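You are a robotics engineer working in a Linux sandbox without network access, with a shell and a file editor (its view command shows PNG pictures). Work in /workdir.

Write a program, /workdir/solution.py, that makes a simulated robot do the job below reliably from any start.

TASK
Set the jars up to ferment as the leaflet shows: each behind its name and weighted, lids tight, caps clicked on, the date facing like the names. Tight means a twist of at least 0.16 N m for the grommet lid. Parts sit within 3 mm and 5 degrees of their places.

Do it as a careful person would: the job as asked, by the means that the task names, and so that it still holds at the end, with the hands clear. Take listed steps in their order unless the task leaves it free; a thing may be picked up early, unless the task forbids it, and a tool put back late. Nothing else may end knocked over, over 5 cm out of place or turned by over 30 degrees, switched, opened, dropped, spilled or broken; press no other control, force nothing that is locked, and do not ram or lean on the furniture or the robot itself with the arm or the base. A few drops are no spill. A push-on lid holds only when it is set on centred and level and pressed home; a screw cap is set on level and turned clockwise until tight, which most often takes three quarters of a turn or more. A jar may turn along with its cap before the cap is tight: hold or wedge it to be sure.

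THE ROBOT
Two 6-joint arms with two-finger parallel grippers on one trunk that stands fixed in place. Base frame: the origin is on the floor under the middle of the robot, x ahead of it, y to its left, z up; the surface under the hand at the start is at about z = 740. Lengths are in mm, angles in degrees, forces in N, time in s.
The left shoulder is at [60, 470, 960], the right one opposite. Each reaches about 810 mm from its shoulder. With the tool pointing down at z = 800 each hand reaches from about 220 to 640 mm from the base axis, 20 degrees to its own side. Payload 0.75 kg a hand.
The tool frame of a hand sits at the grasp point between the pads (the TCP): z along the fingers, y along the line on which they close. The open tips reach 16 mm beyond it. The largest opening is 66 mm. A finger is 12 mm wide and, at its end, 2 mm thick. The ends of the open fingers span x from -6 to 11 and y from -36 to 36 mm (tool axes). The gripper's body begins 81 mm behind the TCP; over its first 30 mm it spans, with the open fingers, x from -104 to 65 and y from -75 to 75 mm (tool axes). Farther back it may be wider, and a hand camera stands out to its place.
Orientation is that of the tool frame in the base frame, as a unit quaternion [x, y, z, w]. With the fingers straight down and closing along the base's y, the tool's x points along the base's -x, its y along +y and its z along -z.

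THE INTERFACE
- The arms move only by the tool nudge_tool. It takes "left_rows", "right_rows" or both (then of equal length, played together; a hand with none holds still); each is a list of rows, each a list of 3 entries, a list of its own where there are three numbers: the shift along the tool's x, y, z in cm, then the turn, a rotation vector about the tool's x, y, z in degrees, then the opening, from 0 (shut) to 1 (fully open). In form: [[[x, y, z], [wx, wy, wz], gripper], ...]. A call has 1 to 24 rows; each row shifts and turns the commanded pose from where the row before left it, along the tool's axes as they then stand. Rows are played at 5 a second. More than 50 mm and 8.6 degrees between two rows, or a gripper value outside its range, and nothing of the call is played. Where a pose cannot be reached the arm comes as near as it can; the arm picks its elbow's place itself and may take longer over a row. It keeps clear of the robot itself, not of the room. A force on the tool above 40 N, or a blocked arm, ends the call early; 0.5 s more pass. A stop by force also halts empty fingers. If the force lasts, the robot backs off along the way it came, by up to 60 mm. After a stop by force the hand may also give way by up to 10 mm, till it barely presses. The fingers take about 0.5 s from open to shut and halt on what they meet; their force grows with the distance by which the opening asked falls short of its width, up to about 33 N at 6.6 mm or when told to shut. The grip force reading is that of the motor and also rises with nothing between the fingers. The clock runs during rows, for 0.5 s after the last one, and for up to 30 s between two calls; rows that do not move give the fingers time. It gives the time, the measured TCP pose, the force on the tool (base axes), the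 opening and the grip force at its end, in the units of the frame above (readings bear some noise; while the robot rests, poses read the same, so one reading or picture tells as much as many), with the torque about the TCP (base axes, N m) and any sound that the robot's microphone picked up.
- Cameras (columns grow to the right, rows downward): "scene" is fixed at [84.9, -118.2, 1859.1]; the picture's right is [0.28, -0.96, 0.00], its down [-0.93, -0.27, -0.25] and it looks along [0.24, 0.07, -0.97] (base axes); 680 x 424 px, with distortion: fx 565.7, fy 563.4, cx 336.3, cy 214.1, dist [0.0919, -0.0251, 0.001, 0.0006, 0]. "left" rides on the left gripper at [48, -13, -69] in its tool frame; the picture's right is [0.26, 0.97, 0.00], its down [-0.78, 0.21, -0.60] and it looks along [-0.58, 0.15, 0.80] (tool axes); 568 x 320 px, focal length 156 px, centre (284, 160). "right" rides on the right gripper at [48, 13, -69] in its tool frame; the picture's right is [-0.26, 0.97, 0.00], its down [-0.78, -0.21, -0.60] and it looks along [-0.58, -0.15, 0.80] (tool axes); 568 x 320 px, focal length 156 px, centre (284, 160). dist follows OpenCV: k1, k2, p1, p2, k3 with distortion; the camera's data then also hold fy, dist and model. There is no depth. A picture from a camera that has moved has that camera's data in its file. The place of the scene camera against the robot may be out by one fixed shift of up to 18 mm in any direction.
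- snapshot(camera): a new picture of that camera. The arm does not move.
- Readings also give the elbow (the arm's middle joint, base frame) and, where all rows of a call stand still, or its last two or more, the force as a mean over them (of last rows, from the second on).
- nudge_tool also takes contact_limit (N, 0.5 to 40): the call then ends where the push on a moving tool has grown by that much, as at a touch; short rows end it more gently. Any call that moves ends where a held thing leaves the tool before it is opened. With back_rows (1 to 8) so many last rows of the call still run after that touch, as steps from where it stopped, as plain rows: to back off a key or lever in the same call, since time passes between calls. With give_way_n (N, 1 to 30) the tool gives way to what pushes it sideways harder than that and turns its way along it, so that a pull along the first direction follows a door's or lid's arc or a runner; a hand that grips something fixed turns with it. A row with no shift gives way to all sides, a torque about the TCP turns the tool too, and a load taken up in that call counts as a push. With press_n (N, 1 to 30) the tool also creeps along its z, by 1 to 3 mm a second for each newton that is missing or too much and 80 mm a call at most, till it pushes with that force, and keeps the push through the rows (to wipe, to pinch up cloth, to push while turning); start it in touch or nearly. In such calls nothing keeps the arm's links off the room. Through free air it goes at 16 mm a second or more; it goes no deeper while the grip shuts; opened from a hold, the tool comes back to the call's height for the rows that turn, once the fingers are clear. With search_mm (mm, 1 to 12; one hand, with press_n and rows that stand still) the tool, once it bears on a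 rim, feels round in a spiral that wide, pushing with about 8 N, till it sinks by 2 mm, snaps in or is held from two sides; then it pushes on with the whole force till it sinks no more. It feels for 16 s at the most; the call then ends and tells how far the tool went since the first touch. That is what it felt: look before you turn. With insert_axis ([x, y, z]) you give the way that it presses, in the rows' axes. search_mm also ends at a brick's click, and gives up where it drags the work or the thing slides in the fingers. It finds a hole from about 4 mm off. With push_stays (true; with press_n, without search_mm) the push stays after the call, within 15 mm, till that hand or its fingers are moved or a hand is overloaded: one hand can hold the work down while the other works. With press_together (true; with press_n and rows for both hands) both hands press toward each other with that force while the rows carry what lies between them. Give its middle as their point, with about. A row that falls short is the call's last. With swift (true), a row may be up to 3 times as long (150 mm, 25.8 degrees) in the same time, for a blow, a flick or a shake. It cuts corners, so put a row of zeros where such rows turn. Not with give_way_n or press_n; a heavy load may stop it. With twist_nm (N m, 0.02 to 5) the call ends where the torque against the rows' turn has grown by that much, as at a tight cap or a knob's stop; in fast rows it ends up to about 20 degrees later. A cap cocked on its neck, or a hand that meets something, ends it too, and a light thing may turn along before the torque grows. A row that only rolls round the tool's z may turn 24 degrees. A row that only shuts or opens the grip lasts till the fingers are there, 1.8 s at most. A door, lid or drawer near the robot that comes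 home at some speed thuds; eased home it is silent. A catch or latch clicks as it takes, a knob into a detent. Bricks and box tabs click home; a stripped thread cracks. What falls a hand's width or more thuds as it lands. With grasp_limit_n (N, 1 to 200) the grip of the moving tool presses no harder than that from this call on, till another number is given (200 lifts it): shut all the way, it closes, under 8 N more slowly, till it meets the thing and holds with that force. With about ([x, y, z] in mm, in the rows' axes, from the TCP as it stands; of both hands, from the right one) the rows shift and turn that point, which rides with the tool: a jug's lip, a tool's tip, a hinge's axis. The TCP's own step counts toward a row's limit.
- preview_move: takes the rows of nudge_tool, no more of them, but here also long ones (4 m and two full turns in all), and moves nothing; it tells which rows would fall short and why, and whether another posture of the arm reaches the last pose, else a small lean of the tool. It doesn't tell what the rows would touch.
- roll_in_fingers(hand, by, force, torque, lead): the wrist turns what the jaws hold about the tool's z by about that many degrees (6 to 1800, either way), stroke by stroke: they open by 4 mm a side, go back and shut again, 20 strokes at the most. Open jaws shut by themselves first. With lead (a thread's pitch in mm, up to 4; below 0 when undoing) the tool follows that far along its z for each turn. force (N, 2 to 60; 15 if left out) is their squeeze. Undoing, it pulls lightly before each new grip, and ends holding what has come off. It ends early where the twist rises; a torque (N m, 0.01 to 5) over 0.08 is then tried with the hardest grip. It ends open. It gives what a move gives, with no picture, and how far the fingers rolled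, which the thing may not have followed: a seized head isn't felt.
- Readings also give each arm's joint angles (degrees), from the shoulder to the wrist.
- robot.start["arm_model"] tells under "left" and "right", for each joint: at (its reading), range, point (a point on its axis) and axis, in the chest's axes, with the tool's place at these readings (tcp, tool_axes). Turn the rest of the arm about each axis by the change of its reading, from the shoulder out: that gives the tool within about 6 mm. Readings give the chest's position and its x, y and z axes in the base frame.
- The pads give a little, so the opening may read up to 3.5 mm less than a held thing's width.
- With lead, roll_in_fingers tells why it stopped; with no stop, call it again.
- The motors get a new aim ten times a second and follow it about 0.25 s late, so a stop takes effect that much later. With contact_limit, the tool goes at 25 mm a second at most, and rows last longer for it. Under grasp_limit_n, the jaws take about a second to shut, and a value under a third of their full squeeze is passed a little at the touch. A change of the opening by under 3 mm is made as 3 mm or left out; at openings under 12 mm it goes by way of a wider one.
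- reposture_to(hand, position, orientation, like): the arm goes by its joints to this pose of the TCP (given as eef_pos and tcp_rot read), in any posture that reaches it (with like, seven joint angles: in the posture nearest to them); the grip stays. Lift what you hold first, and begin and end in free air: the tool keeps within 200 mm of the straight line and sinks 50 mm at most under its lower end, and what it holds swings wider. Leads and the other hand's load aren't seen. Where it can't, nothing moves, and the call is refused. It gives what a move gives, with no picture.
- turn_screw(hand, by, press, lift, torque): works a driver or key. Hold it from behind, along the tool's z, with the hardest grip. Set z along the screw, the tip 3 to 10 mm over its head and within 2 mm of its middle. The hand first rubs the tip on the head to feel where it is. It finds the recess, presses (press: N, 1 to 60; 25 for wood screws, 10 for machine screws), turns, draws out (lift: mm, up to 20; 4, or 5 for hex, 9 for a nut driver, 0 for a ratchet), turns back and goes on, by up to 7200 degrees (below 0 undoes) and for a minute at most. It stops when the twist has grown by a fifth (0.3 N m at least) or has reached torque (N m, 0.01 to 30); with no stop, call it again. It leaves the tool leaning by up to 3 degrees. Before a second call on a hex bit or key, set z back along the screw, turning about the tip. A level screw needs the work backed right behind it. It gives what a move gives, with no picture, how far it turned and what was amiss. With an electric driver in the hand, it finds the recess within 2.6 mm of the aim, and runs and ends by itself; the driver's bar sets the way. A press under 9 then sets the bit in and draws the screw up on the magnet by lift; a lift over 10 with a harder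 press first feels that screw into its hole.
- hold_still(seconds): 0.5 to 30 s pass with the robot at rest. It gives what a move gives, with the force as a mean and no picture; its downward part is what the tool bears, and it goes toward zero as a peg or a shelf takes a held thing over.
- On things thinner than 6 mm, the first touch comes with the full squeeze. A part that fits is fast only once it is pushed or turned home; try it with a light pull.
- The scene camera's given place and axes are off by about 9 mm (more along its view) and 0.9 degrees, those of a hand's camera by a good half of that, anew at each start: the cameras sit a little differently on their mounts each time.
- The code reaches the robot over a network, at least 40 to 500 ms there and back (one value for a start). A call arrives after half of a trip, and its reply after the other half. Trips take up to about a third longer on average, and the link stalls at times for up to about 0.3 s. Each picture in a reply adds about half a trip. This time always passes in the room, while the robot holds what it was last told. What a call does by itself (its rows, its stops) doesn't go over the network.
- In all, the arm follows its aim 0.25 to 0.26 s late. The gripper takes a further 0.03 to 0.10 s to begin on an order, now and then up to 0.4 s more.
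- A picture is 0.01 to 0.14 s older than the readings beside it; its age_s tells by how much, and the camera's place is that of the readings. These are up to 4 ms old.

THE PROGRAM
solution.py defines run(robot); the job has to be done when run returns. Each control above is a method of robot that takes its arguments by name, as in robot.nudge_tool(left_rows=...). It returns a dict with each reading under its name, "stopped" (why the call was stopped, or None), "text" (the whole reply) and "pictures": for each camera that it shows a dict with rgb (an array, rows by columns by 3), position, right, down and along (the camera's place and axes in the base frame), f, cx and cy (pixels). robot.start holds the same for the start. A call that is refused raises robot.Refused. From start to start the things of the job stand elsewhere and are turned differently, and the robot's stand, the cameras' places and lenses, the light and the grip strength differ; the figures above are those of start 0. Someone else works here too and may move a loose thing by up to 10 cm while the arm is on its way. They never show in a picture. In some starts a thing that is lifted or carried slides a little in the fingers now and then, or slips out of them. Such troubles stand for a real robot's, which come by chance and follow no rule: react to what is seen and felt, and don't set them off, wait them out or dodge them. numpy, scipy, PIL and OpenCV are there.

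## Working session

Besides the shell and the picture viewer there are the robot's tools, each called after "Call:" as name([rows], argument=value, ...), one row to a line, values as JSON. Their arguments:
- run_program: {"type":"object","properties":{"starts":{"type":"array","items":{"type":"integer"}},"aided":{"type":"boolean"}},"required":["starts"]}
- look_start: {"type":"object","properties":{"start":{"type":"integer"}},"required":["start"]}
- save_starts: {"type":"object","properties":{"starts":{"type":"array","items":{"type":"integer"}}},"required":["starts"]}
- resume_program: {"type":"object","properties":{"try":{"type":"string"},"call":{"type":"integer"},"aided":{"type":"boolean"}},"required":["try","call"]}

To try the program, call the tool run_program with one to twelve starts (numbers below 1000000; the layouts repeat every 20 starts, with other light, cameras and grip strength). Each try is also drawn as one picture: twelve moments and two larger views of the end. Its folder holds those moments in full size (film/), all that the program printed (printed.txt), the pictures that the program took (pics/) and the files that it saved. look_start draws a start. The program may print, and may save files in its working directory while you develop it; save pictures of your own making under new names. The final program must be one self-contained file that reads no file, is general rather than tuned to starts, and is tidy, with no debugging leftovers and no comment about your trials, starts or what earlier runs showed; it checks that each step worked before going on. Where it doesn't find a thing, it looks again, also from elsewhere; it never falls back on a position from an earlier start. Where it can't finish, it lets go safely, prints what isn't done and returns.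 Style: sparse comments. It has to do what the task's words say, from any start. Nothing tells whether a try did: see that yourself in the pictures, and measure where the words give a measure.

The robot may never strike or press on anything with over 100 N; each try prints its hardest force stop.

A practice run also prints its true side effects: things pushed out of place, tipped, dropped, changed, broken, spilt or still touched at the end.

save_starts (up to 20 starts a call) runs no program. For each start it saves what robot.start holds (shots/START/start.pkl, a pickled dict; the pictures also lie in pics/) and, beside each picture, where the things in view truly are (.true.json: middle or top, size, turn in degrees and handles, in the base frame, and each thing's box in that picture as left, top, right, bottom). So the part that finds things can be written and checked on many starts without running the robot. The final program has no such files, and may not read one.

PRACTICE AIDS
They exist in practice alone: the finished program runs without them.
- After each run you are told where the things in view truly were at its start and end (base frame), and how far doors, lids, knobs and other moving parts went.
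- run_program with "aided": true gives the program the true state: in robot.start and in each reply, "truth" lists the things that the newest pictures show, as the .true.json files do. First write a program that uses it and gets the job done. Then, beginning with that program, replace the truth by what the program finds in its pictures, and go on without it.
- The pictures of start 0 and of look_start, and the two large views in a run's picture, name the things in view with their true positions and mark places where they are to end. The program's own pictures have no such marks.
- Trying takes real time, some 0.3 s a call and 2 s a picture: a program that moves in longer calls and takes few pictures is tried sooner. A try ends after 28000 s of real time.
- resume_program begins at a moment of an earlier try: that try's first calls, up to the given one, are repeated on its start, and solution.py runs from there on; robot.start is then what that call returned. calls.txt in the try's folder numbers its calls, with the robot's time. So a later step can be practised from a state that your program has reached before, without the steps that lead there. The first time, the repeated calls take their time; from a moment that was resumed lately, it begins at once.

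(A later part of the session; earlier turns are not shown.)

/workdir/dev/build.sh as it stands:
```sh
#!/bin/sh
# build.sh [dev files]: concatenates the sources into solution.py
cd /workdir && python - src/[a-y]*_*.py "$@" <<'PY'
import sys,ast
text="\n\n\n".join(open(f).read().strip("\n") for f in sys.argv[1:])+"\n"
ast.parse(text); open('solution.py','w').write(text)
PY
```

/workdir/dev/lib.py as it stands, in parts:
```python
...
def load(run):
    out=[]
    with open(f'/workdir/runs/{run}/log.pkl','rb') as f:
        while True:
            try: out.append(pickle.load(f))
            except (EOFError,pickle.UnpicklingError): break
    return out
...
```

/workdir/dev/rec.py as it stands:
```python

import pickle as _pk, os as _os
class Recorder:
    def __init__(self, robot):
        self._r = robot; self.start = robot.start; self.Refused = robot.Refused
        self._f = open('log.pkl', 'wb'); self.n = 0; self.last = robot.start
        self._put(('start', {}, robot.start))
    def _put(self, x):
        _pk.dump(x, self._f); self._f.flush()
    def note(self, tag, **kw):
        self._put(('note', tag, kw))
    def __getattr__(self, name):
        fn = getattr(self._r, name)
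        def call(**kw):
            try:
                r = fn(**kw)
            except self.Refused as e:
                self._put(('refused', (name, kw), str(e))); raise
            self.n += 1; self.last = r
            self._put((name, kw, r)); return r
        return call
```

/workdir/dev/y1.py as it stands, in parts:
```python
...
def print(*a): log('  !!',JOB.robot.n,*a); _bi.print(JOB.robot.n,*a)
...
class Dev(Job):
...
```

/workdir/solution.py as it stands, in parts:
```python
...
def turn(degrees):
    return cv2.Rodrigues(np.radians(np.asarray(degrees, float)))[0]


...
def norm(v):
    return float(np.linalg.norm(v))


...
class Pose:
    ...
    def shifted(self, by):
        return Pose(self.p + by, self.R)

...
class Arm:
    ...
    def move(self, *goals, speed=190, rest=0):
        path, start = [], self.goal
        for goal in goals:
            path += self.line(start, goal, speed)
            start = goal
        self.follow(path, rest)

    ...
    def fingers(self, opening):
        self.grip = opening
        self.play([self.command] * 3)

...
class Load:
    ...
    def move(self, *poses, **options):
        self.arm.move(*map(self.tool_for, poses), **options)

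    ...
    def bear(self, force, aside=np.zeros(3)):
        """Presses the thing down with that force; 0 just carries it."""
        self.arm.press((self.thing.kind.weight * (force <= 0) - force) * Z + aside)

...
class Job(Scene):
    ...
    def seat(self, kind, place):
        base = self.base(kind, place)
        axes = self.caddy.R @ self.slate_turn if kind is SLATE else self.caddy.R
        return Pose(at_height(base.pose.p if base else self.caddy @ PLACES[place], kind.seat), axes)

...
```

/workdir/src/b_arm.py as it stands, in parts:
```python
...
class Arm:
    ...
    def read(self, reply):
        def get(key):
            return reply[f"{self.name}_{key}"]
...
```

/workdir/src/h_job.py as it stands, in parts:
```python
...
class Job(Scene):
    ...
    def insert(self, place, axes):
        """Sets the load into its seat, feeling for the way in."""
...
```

```bash
cd /workdir; cmp solution.py backup/solution_058.py && cmp solution.py runs/058_start1098/solution.py && echo same; cat dev/m2.py; python dev/m2.py 058; ls runs/058_start1089/film | tail -4
```

```text
same
"""m2.py prefix: for each run, crops of the late hand pictures that show the slate's face, and each cap"""
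import sys,glob,json,re,cv2,numpy as np
OFF={0:(0,0),3:(0,0),11:(0,0),1:(50,-150),2:(50,-150),6:(50,-150),12:(50,-150),4:(100,-100),5:(0,-50),9:(100,-200),13:(100,0),15:(100,-150),16:(0,-150),19:(0,-150)}
def best(run,p,normal,late,first=0):
    out=[]
    fs=sorted(glob.glob(run+'/pics/*_[lr]*.json'),key=lambda f:int(f.split('/')[-1].split('_')[0]))
    fs=[f for f in fs if 'true' not in f]
    for k,f in enumerate(fs):
        if not late[0]<=k/len(fs)<=late[1]: continue
        j=json.load(open(f)); R=np.array([j['right'],j['down'],j['along']]); d=np.array(p)-j['position']; l=R@d
        if l[2]<30: continue
        uv=j['f']*l[:2]/l[2]+[j['cx'],j['cy']]
        c=-d@normal/np.linalg.norm(d)
        if 50<uv[0]<520 and 35<uv[1]<(150 if normal[0] else 280): out.append((c/np.linalg.norm(d),k,f,uv,l[2]))
    return out
def crop(item,mm):
    _,k,f,uv,z=item; im=cv2.imread(f.replace('.json','.png')); s=156*mm/z
    M=np.array([[160/s,0,80-160/s*uv[0]],[0,160/s,80-160/s*uv[1]]]); c=cv2.warpAffine(im,M,(160,160),flags=cv2.INTER_CUBIC)
    return cv2.rotate(c,cv2.ROTATE_180)
rows=[]
for run in sorted(glob.glob(f'/workdir/runs/{sys.argv[1]}_start*')):
    n=int(run.split('start')[1]); dx,dy=OFF.get(n%20,(0,-100))
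    a=max(best(run,(342+dx,dy,812),np.array([-1,0,0]),(0.3,0.5)),key=lambda t:t[0])
    fs=sorted(glob.glob(run+'/pics/*.png'),key=lambda f:int(f.split('/')[-1].split('_')[0]))
    last=cv2.resize(cv2.rotate(cv2.imread(fs[-1]),cv2.ROTATE_180),(284,160),interpolation=cv2.INTER_AREA)
    film=cv2.imread(sorted(glob.glob(run+'/film/*'))[-1]); film=cv2.resize(film,(256,160),interpolation=cv2.INTER_AREA)
    t=np.hstack([crop(a,110),last,film]); cv2.putText(t,str(n),(3,14),0,.5,(0,255,255),2); rows.append(t)
while len(rows)%2: rows.append(rows[0]*0)
cv2.imwrite('/workdir/view/t.png',np.vstack([np.hstack(rows[i:i+2]) for i in range(0,len(rows),2)]))
08_744s.png
09_870s.png
10_1070s.png
11_1192s.png
```

View /workdir/view/t.png

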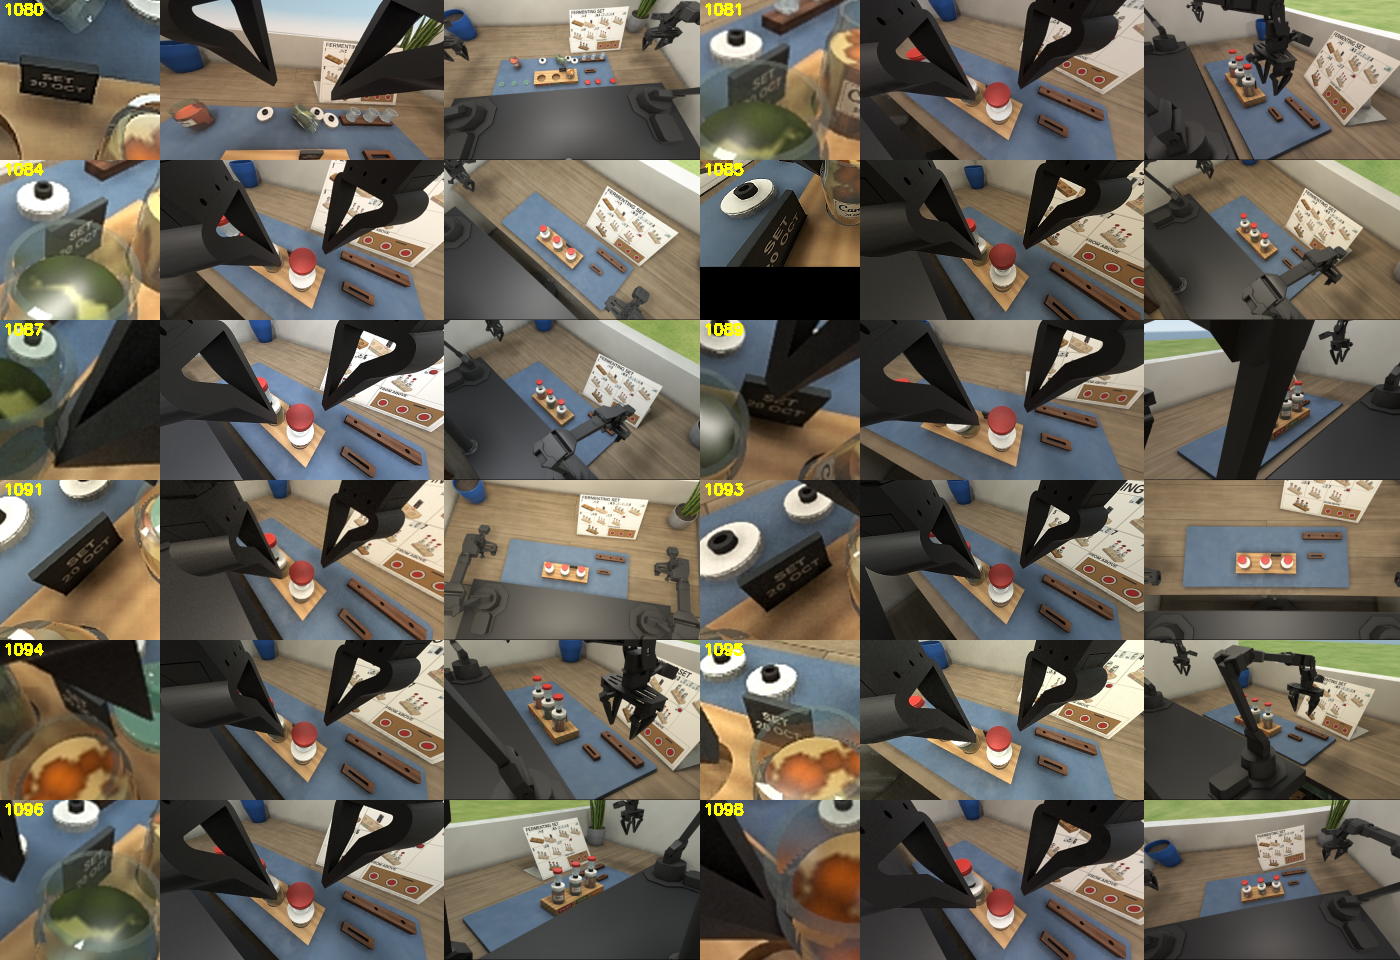

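```bash
cd /workdir && python - <<'E'
import glob,cv2,json,numpy as np
def pics(run): return sorted(glob.glob(f'runs/{run}/pics/*.png'),key=lambda f:int(f.split('/')[-1].split('_')[0]))
def im(f,t):
    i=cv2.rotate(cv2.imread(f),cv2.ROTATE_180); cv2.putText(i,t+' '+f.split('/')[-1],(3,20),0,.6,(0,255,255),2); return i
a=pics('058_start1089')
sel=[]
for f in a[-22:]:
    j=json.load(open(f.replace('.png','.json'))); R=np.array([j['right'],j['down'],j['along']]); l=R@(np.array([400,-51,930])-j['position'])
    uv=j['f']*l[:2]/l[2]+[j['cx'],j['cy']]; print(f.split('/')[-1],uv.round(),round(l[2]),end=' | ')
    if l[2]>30 and 20<uv[0]<548 and 10<uv[1]<150: sel.append(f)
b=pics('058_start1080')
print(); print(open('runs/058_start1080/calls.txt').read().split('\n')[0][:200])
import re
L=open('runs/058_start1080/calls.txt').read().split('\n')
k=[i for i,l in enumerate(L) if 'left the tool' in l or 'stopped' in l]; print(k, [L[i][:220] for i in k])
cv2.imwrite('view/t.png',np.vstack([np.hstack([im(sel[-2],'1089'),im(sel[-1],'1089')]),np.hstack([im(b[-1],'1080'),cv2.resize(cv2.imread(sorted(glob.glob('runs/058_start1080/film/*'))[-1]),(568,320))])]))
E
```

```text
671_right.png [-187.  331.] -118 | 673_right.png [-161.  321.] -124 | 681_right.png [428. 163.] 137 | 693_right.png [402. 210.] 114 | 697_right.png [380. 180.] 138 | 702_right.png [-74. 330.] -167 | 704_right.png [-68. 323.] -170 | 712_right.png [527. 172.] 147 | 722_right.png [515. 214.] 127 | 726_right.png [474. 183.] 153 | 729_right.png [2276.  960.] 25 | 731_right.png [2526. 1097.] 22 | 739_right.png [345. 108.] 112 | 760_right.png [278. 127.] 114 | 765_right.png [-1586.   -79.] -33 | 767_right.png [-1438.   -74.] -36 | 775_right.png [432. 159.] 140 | 795_right.png [377. 174.] 141 | 800_right.png [-192.  264.] -149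 | 802_right.png [-177.  257.] -154 | 810_right.png [540. 170.] 145 | 829_right.png [475. 182.] 153 | 
1 5.3 s nudge_tool
[] []
```

View /workdir/view/t.png

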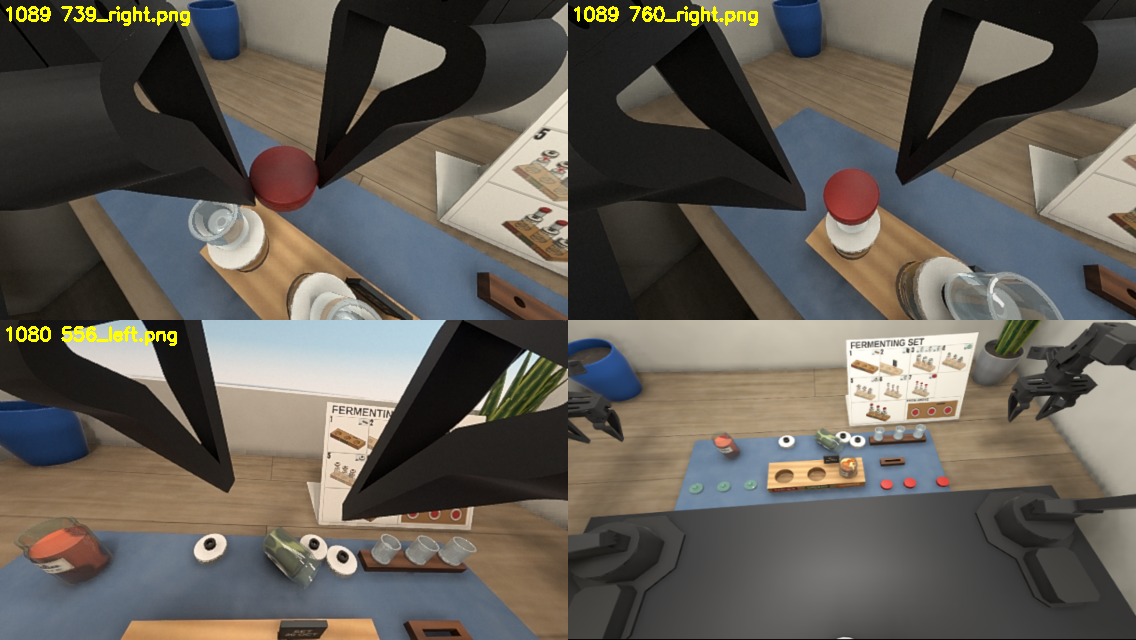

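```bash
cd /workdir && cat > dev/o11.py <<'E'
import sys,glob,numpy as np
sys.path.insert(0,'/workdir/dev')
from lib import load
D=[]
for run in sorted(glob.glob('/workdir/runs/05[1367]_start*')):
    L=load(run.split('/')[-1]); last={}
    for name,kw,r in L[1:]:
        if name!='snapshot': continue
        T=r.get('truth') or []
        J=[t for t in T if t['name'].endswith(' jar') and abs(t['centre'][2]-814)<1.5]; W=[t for t in T if t['name']=='glass weight' and abs(t['centre'][2]-851)<1.5]
        for j in J:
            for w in W:
                d=np.subtract(w['centre'],j['centre'])[:2]
                if np.hypot(*d)<10: last[j['name']]=(np.hypot(*d),d,w['centre'],j['centre'])
    D+=[(v[0],run[-12:],k,v[2],v[3]) for k,v in last.items()]
D.sort(key=lambda d:-d[0]); print(len(D),np.round([d[0] for d in D],1))
for d in D[:5]: print(d)
E
python dev/o11.py; tail -2 runs/058_start1081/calls.txt; ls runs/058_start1081; ls runs/058_start1081/pics | tail -3
```

```text
90 [3.2 3.2 3.  3.  3.  3.  2.8 2.8 2.2 2.2 2.2 2.2 2.2 2.2 2.2 2.2 2.2 2.2 2.2 2.2 2.2 2.2 2.2 2.2 2.2 2.2 2.2 2.2 2.2 2.2 2.2 2.  2.  2.  2.  2.  2.  2.  2.  2.  2.  2.  2.  1.4 1.4 1.4 1.4 1.4 1.4
 1.4 1.4 1.4 1.4 1.4 1.4 1.4 1.4 1.4 1.  1.  1.  1.  1.  1.  1.  1.  1.  1.  1.  1.  1.  1.  1.  1.  1.  1.  1.  1.  1.  1.  1.  1.  1.  0.  0.  0.  0.  0.  0.  0. ]
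(np.float64(3.1622776601683795), '051_start203', 'chili jar', [298.0, 150.0, 851.0], [301.0, 149.0, 814.0])
(np.float64(3.1622776601683795), '057_start269', 'mustard green jar', [401.0, -154.0, 851.0], [400.0, -151.0, 814.0])
(np.float64(3.0), '051_start201', 'mustard green jar', [353.0, -101.0, 851.0], [350.0, -101.0, 814.0])
(np.float64(3.0), '051_start203', 'mustard green jar', [295.0, 49.0, 851.0], [298.0, 49.0, 814.0])
(np.float64(3.0), '053_start236', 'carrot jar', [298.0, -204.0, 851.0], [298.0, -201.0, 814.0])
769 1077.8 s snapshot
770 1081.2 s nudge_tool
calls.txt
film
film.png
pics
printed.txt
solution.py
811_right.png
826_right.json
826_right.png
```

```bash
cd /workdir && ls -d runs/025*; for r in runs/025*; do tail -32 $r/solution.py | cut -c1-220; echo ----; grep -v "locate\|peck\|held" $r/log.txt | cut -c1-150 | tail -30; break; done; cat dev/state.py; grep "== .* weight" runs/053_start236/log.txt
```

```text
runs/025_start45
        if self.true_caddy is not None: self.G=self.board@Pose(np.array([*self.true_caddy,CADDY_Z])).inv()
        self.survey=lambda:None
_sight,_peck,_steer=Load.sight,Load.peck,Load.steer
def sight_(self,view):
    old=self.hold; r=_sight(self,view); d=old.inv()@self.hold; JOB.note(view,'held',self.thing,view.tool@old,old)
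    log(f'   {JOB.robot.n} held {self.met:.2f} shift',d.p,'turn',turn_of(d.R),JOB.vs(self.thing,self.pose@[0,0,self.thing.kind.height/2]-self.thing.kind.height/2*Z),'est',round(self.pose.tilt,1)); return r
def peck_(self,rim):
    r=_peck(self,rim); out=unit(at_height(rim.p-self.arm.shoulder,0)); e=self.pose.p-rim.p; log('    peck',r,np.array([e@out,e@np.cross(Z,out),e[2]]),'F',self.arm.force[2],'push',self.arm.push[2]); return r
def steer_(self,seat,force):
    _steer(self,seat,force); log('    press',force,self.pose.p-seat.p,self.arm.force,self.arm.snapped)
Load.sight,Load.peck,Load.steer=sight_,peck_,steer_
def run(robot):
    global JOB
    np.set_printoptions(precision=1,suppress=True,linewidth=200); t0=_time.time()
    JOB=job=Dev(Recorder(robot))
    if 'STATE' in globals(): job.restore()
    if 'LAST' in globals(): del STEPS[LAST:]
    try: job.work(); log('DONE')
    except Exception as e: log(_tb.format_exc()[-900:]); print('FAILED',repr(e)[:150])
    log('real',round(_time.time()-t0),'calls',job.robot.n)

STATE=b'\x80\x04\x95\xf6!\x00\x00\x00\x00\x00\x00}\x94(\x8c\x01n\x94K\xbd\x8c\ntrue_caddy\x94\x8c\x16numpy._core.multiarray\x94\x8c\x0c_reconstruct\x94\x93\x94\x8c\x05numpy\x94\x8c\x07ndarray\x94\x93\x94K\x00\x85\x94C\x0

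def _centre(self,seat):
    load=self.load
    for a in (0,90,180,270,45):
        d=turn(a*Z)[:,0]
        load.arm.push=np.zeros(3); load.move(seat.shifted(2*Z+7*d),speed=10,rest=2)
        T=self.robot.last['truth']; j=[t for t in T if 'carrot' in t['name']][0]; w=min((t for t in T if 'weight' in t['name']),key=lambda t:norm(np.subtract(t['centre'],j['centre'])))
        print(a,np.subtract(w['centre'],j['centre']),j['tilt'],w['tilt'],load.pose.p-seat.p,load.arm.force)
    raise SystemExit
Dev.centre=_centre
----
== 189 weight 2
  189 grasp weight left lean 10 at [288.1 209.8 754. ] to [ 298.1 -100.   840. ] trim [ 0.1  0.7  0.7  0.7  0.3 -0.4]
   hold [ 2.7  0.  29. ] open 12.2
   213 seated [-0.3 -2.6  0.1] F [ 1.7 -4.1  8.5] e-t [0.5 0.3 0.1] tilt 0
  !! 214 0 [ 3. -2. 42.] 1 0 [ 3.5 -1.3  4.9] [-3.6  7.4 -0.9]
  !! 215 90 [ 0.  3. 37.] 1 1 [-0.2  4.3  0.9] [ 3.6 -9.2 -0.1]
  !! 216 180 [-3.  2. 42.] 1 1 [-3.   1.1  5. ] [-1.1  5.6 -0.4]
  !! 217 270 [ 0. -4. 40.] 3 1 [ 0.3 -6.7  4. ] [-3.3  7.8 -0.4]
  !! 218 45 [ 2.  1. 37.] 0 1 [2.4 0.5 0.2] [ 2.8 -7.8  1.2]
import sys,pickle
sys.path.insert(0,'/workdir/dev')
from lib import load
S=[r for n,t,r in load(sys.argv[1]) if n=='note' and t=='state' and r['n']==int(sys.argv[2])][-1]
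open('/workdir/dev/_state.py','w').write('\nSTATE=%r\n'%pickle.dumps(S))
== 234 weight 2
== 287 weight 1
== 319 weight 0
```

```bash
cd /workdir && cat > dev/y15.py <<'E'
def release_(self):
    load,arm=self.load,self.arm; seat=self.thing.pose; out=[]
    for a in range(0,720,45):
        d=turn((a+(a>=360)*22)*Z)[:,0]
        load.move(seat.shifted(-Z),speed=10); load.bear(2)
        load.move(seat.shifted(-Z+6.5*d),speed=10,rest=2); F=arm.force.copy()
        arm.fingers(24)
        T=self.robot.last['truth']; j=[t for t in T if 'carrot' in t['name']][0]; w=min((t for t in T if 'weight' in t['name']),key=lambda t:norm(np.subtract(t['centre'],j['centre'])))
        e=np.subtract(w['centre'],j['centre']); out.append(norm(e[:2]))
        _bi.print(a,e,round(out[-1],1),'tilts',j['tilt'],w['tilt'],'F',F)
        arm.push=np.zeros(3); load.move(seat.shifted(0.5*Z),speed=10,rest=1); arm.fingers(0)
    _bi.print('mean',np.mean(out)); raise RuntimeError('end')
Dev.release=release_
Dev.leave=lambda self:None
E
python dev/state.py 053_start236 234 && dev/build.sh dev/rec.py dev/y1.py dev/_state.py dev/y15.py && python -c "import ast;ast.parse(open('solution.py').read())"
```

```text
(no output)
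```

Call:
resume_program(try="053_start236", call=234, aided=true)

```text
start 236: the program ran to its end; ended at 502 s after 114 calls; force stops 0; side effects: none; picture: runs/059_start236/film.png
truly, at the start (base frame, mm): chili jar middle [435.0, 185.0, 804.0], turned -90.0 degrees; glass weight middle [290.0, 270.0, 765.0], turned -90.0 degrees; airlock middle [455.0, -320.0, 791.0], turned -90.0 degrees; mustard green jar middle [435.0, 95.0, 804.0], turned -90.0 degrees; glass weight middle [290.0, 190.0, 765.0], turned -90.0 degrees; airlock middle [455.0, -390.0, 791.0], turned -90.0 degrees; carrot jar middle [435.0, 275.0, 804.0], turned -90.0 degrees; glass weight middle [290.0, 110.0, 765.0], turned -90.0 degrees; airlock middle [455.0, -460.0, 791.0], turned -90.0 degrees; date slate middle [350.0, -355.0, 789.0], turned -90.0 degrees; grommet lid middle [463.0, -19.0, 767.0], turned -128.0 degrees; dust cap middle [255.0, -320.0, 760.0], turned -90.0 degrees; grommet lid middle [462.0, -149.0, 767.0], turned -54.0 degrees; dust cap middle [255.0, -395.0, 760.0], turned -90.0 degrees; grommet lid middle [448.0, -253.0, 767.0], turned -28.0 degrees; dust cap middle [258.0, -486.0, 760.0], turned 45.0 degrees
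truly, at the end (base frame, mm): chili jar middle [299.0, 0.0, 814.0], turned -116.0 degrees; glass weight middle [290.0, 270.0, 765.0], turned -90.0 degrees; airlock middle [455.0, -320.0, 791.0], turned -90.0 degrees; mustard green jar middle [300.0, -99.0, 814.0], turned -97.0 degrees; glass weight middle [290.0, 190.0, 765.0], turned -90.0 degrees; airlock middle [455.0, -390.0, 791.0], turned -90.0 degrees; carrot jar middle [299.0, -201.0, 814.0], turned -80.0 degrees; glass weight middle [240.0, 139.0, 765.0], turned -119.0 degrees; airlock middle [455.0, -460.0, 791.0], turned -90.0 degrees; date slate middle [345.0, -150.0, 799.0], turned -90.0 degrees; grommet lid middle [463.0, -19.0, 767.0], turned -128.0 degrees; dust cap middle [255.0, -320.0, 760.0], turned -90.0 degrees; grommet lid middle [462.0, -149.0, 767.0], turned -54.0 degrees; dust cap middle [255.0, -395.0, 760.0], turned -90.0 degrees; grommet lid middle [448.0, -253.0, 767.0], turned -28.0 degrees; dust cap middle [258.0, -486.0, 760.0], turned 45.0 degrees
0 [-54. 299. -49.] 303.8 tilts 0 0 F [-3.   2.5  3.7]
45 [-54. 303. -49.] 307.8 tilts 0 0 F [-0.4 -4.   2. ]
90 [-59. 305. -49.] 310.7 tilts 0 0 F [ 0.9 -4.8  5. ]
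135 [-62. 309. -49.] 315.2 tilts 0 0 F [ 2.3 -3.1  3.4]
180 [-61. 309. -49.] 315.0 tilts 0 0 F [ 3.  -2.7  4.5]
225 [-59. 307. -49.] 312.6 tilts 0 0 F [0.7 4.3 6.9]
270 [-54. 305. -49.] 309.7 tilts 0 0 F [-0.8  3.8  4.3]
315 [-53. 305. -49.] 309.6 tilts 0 0 F [-2.2  3.7  4.7]
360 [-53. 310. -49.] 314.5 tilts 0 0 F [-3.5  2.3  7.3]
405 [-58. 314. -49.] 319.3 tilts 0 0 F [-0.  -4.   2.6]
450 [-59. 340. -49.] 345.1 tilts 0 0 F [ 1.1 -2.2 -1.8]
495 [-59. 340. -49.] 345.1 tilts 0 0 F [ 1.4 -2.2 -1.5]
540 [-59. 340. -49.] 345.1 tilts 0 0 F [ 0.8 -0.7  0. ]
585 [-59. 340. -49.] 345.1 tilts 0 0 F [-0.8  2.5  1.1]
630 [-59. 340. -49.] 345.1 tilts 0 0 F [-0.7  2.5  0.6]
675 [-59. 340. -49.] 345.1 tilts 0 0 F [-1.6  2.2  0.7]
mean 324.2885303918954
348 FAILED RuntimeError('end')
```

```bash
cd /workdir && sed -i 's/^def release_(self):/_rel=Dev.release\ndef release_(self):\n    if not self.leg.last: return _rel(self)/' dev/y15.py && dev/build.sh dev/rec.py dev/y1.py dev/_state.py dev/y15.py && python -c "import ast;ast.parse(open('solution.py').read())"
```

```text
(no output)
```

Call:
resume_program(try="053_start236", call=234, aided=true)

```text
start 236: the program ran to its end; ended at 558 s after 142 calls; force stops 0; side effects: fs weight2 is still touched; picture: runs/060_start236/film.png
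truly, at the start (base frame, mm): chili jar middle [435.0, 185.0, 804.0], turned -90.0 degrees; glass weight middle [290.0, 270.0, 765.0], turned -90.0 degrees; airlock middle [455.0, -320.0, 791.0], turned -90.0 degrees; mustard green jar middle [435.0, 95.0, 804.0], turned -90.0 degrees; glass weight middle [290.0, 190.0, 765.0], turned -90.0 degrees; airlock middle [455.0, -390.0, 791.0], turned -90.0 degrees; carrot jar middle [435.0, 275.0, 804.0], turned -90.0 degrees; glass weight middle [290.0, 110.0, 765.0], turned -90.0 degrees; airlock middle [455.0, -460.0, 791.0], turned -90.0 degrees; date slate middle [350.0, -355.0, 789.0], turned -90.0 degrees; grommet lid middle [463.0, -19.0, 767.0], turned -128.0 degrees; dust cap middle [255.0, -320.0, 760.0], turned -90.0 degrees; grommet lid middle [462.0, -149.0, 767.0], turned -54.0 degrees; dust cap middle [255.0, -395.0, 760.0], turned -90.0 degrees; grommet lid middle [448.0, -253.0, 767.0], turned -28.0 degrees; dust cap middle [258.0, -486.0, 760.0], turned 45.0 degrees
truly, at the end (base frame, mm): chili jar middle [299.0, 1.0, 814.0], turned -116.0 degrees; glass weight middle [290.0, 270.0, 765.0], turned -90.0 degrees; airlock middle [455.0, -320.0, 791.0], turned -90.0 degrees; mustard green jar middle [300.0, -99.0, 814.0], turned -97.0 degrees; glass weight middle [290.0, 190.0, 765.0], turned -90.0 degrees; airlock middle [455.0, -390.0, 791.0], turned -90.0 degrees; carrot jar middle [301.0, -200.0, 814.0], turned -89.0 degrees; glass weight middle [301.0, -199.0, 851.0], turned 142.0 degrees; airlock middle [455.0, -460.0, 791.0], turned -90.0 degrees; date slate middle [345.0, -150.0, 799.0], turned -90.0 degrees; grommet lid middle [463.0, -19.0, 767.0], turned -128.0 degrees; dust cap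 middle [255.0, -320.0, 760.0], turned -90.0 degrees; grommet lid middle [462.0, -149.0, 767.0], turned -54.0 degrees; dust cap middle [255.0, -395.0, 760.0], turned -90.0 degrees; grommet lid middle [448.0, -253.0, 767.0], turned -28.0 degrees; dust cap middle [258.0, -486.0, 760.0], turned 45.0 degrees
0 [ 1.  2. 37.] 2.2 tilts 0 0 F [-3.4 -1.8  5.5]
45 [ 1.  2. 37.] 2.2 tilts 0 0 F [-4.5 -3.9  7. ]
90 [ 1.  0. 37.] 1.0 tilts 0 0 F [-3.3 -6.8  9.8]
135 [ 1.  1. 37.] 1.4 tilts 0 0 F [-0.2 -4.7  9. ]
180 [-3.  2. 37.] 3.6 tilts 2 2 F [3.  1.7 2.8]
225 [-1. -2. 37.] 2.2 tilts 1 1 F [2.9 2.8 4. ]
270 [-1. -1. 37.] 1.4 tilts 0 0 F [2.4 3.9 2.3]
315 [ 1.  1. 37.] 1.4 tilts 1 1 F [-1.4  1.9 10.1]
360 [ 1.  1. 37.] 1.4 tilts 0 0 F [-4.7 -3.7  8.9]
405 [ 0. -1. 37.] 1.0 tilts 0 0 F [-3.2 -5.2  9.1]
450 [ 0.  2. 37.] 2.0 tilts 0 0 F [-1.3 -4.8  7.1]
495 [ 0.  3. 37.] 3.0 tilts 1 1 F [ 2.9 -0.1  4.2]
540 [-3.  0. 37.] 3.0 tilts 1 1 F [3.2 2.1 5.3]
585 [-1. -1. 37.] 1.4 tilts 0 0 F [3.7 4.9 1.5]
630 [ 2. -3. 37.] 3.6 tilts 1 1 F [1.2 3.3 3. ]
675 [ 1.  1. 37.] 1.4 tilts 0 0 F [-4.1 -1.4  6.6]
mean 2.0252867411041198
376 FAILED RuntimeError('end')
```

```bash
cd /workdir && cp backup/solution_058.py solution.py && cmp solution.py runs/058_start1098/solution.py && echo "identical to the tested file" && python -c "exec(open('solution.py').read()); print(run)" && grep -c "truth\|open(\|pickle" solution.py; tail -10 solution.py; for r in runs/058_start*; do echo "${r##*start}: $(sort $r/printed.txt | uniq | cut -c1-60 | tr '\n' '|')"; done
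```

```text
identical to the tested file
<function run at 0x7fb28f9856c0>
0

def run(robot):
    job = Job(robot)
    try:
        job.work()
        print("The jars are set up.")
    except Trouble as trouble:
        print(f"Giving up: {trouble}. Not done: {job.left_to_do()}.")
    finally:
        job.leave()
1080: Giving up: the jar could not be fitted. Not done: jar (middl|stopped in row 7 (left hand): the held thing left the tool; |the jar was not found.|
1081: The jars are set up.|
1084: The jars are set up.|the jar is not where it was.|
1085: The jars are set up.|
1087: The jars are set up.|the jar is not where it was.|
1089: The jars are set up.|
1091: The jars are set up.|the cap is not where it was.|
1093: The jars are set up.|the cap is not where it was.|
1094: The jars are set up.|
1095: The jars are set up.|
1096: The jars are set up.|
1098: The jars are set up.|the weight is not where it was.|
```

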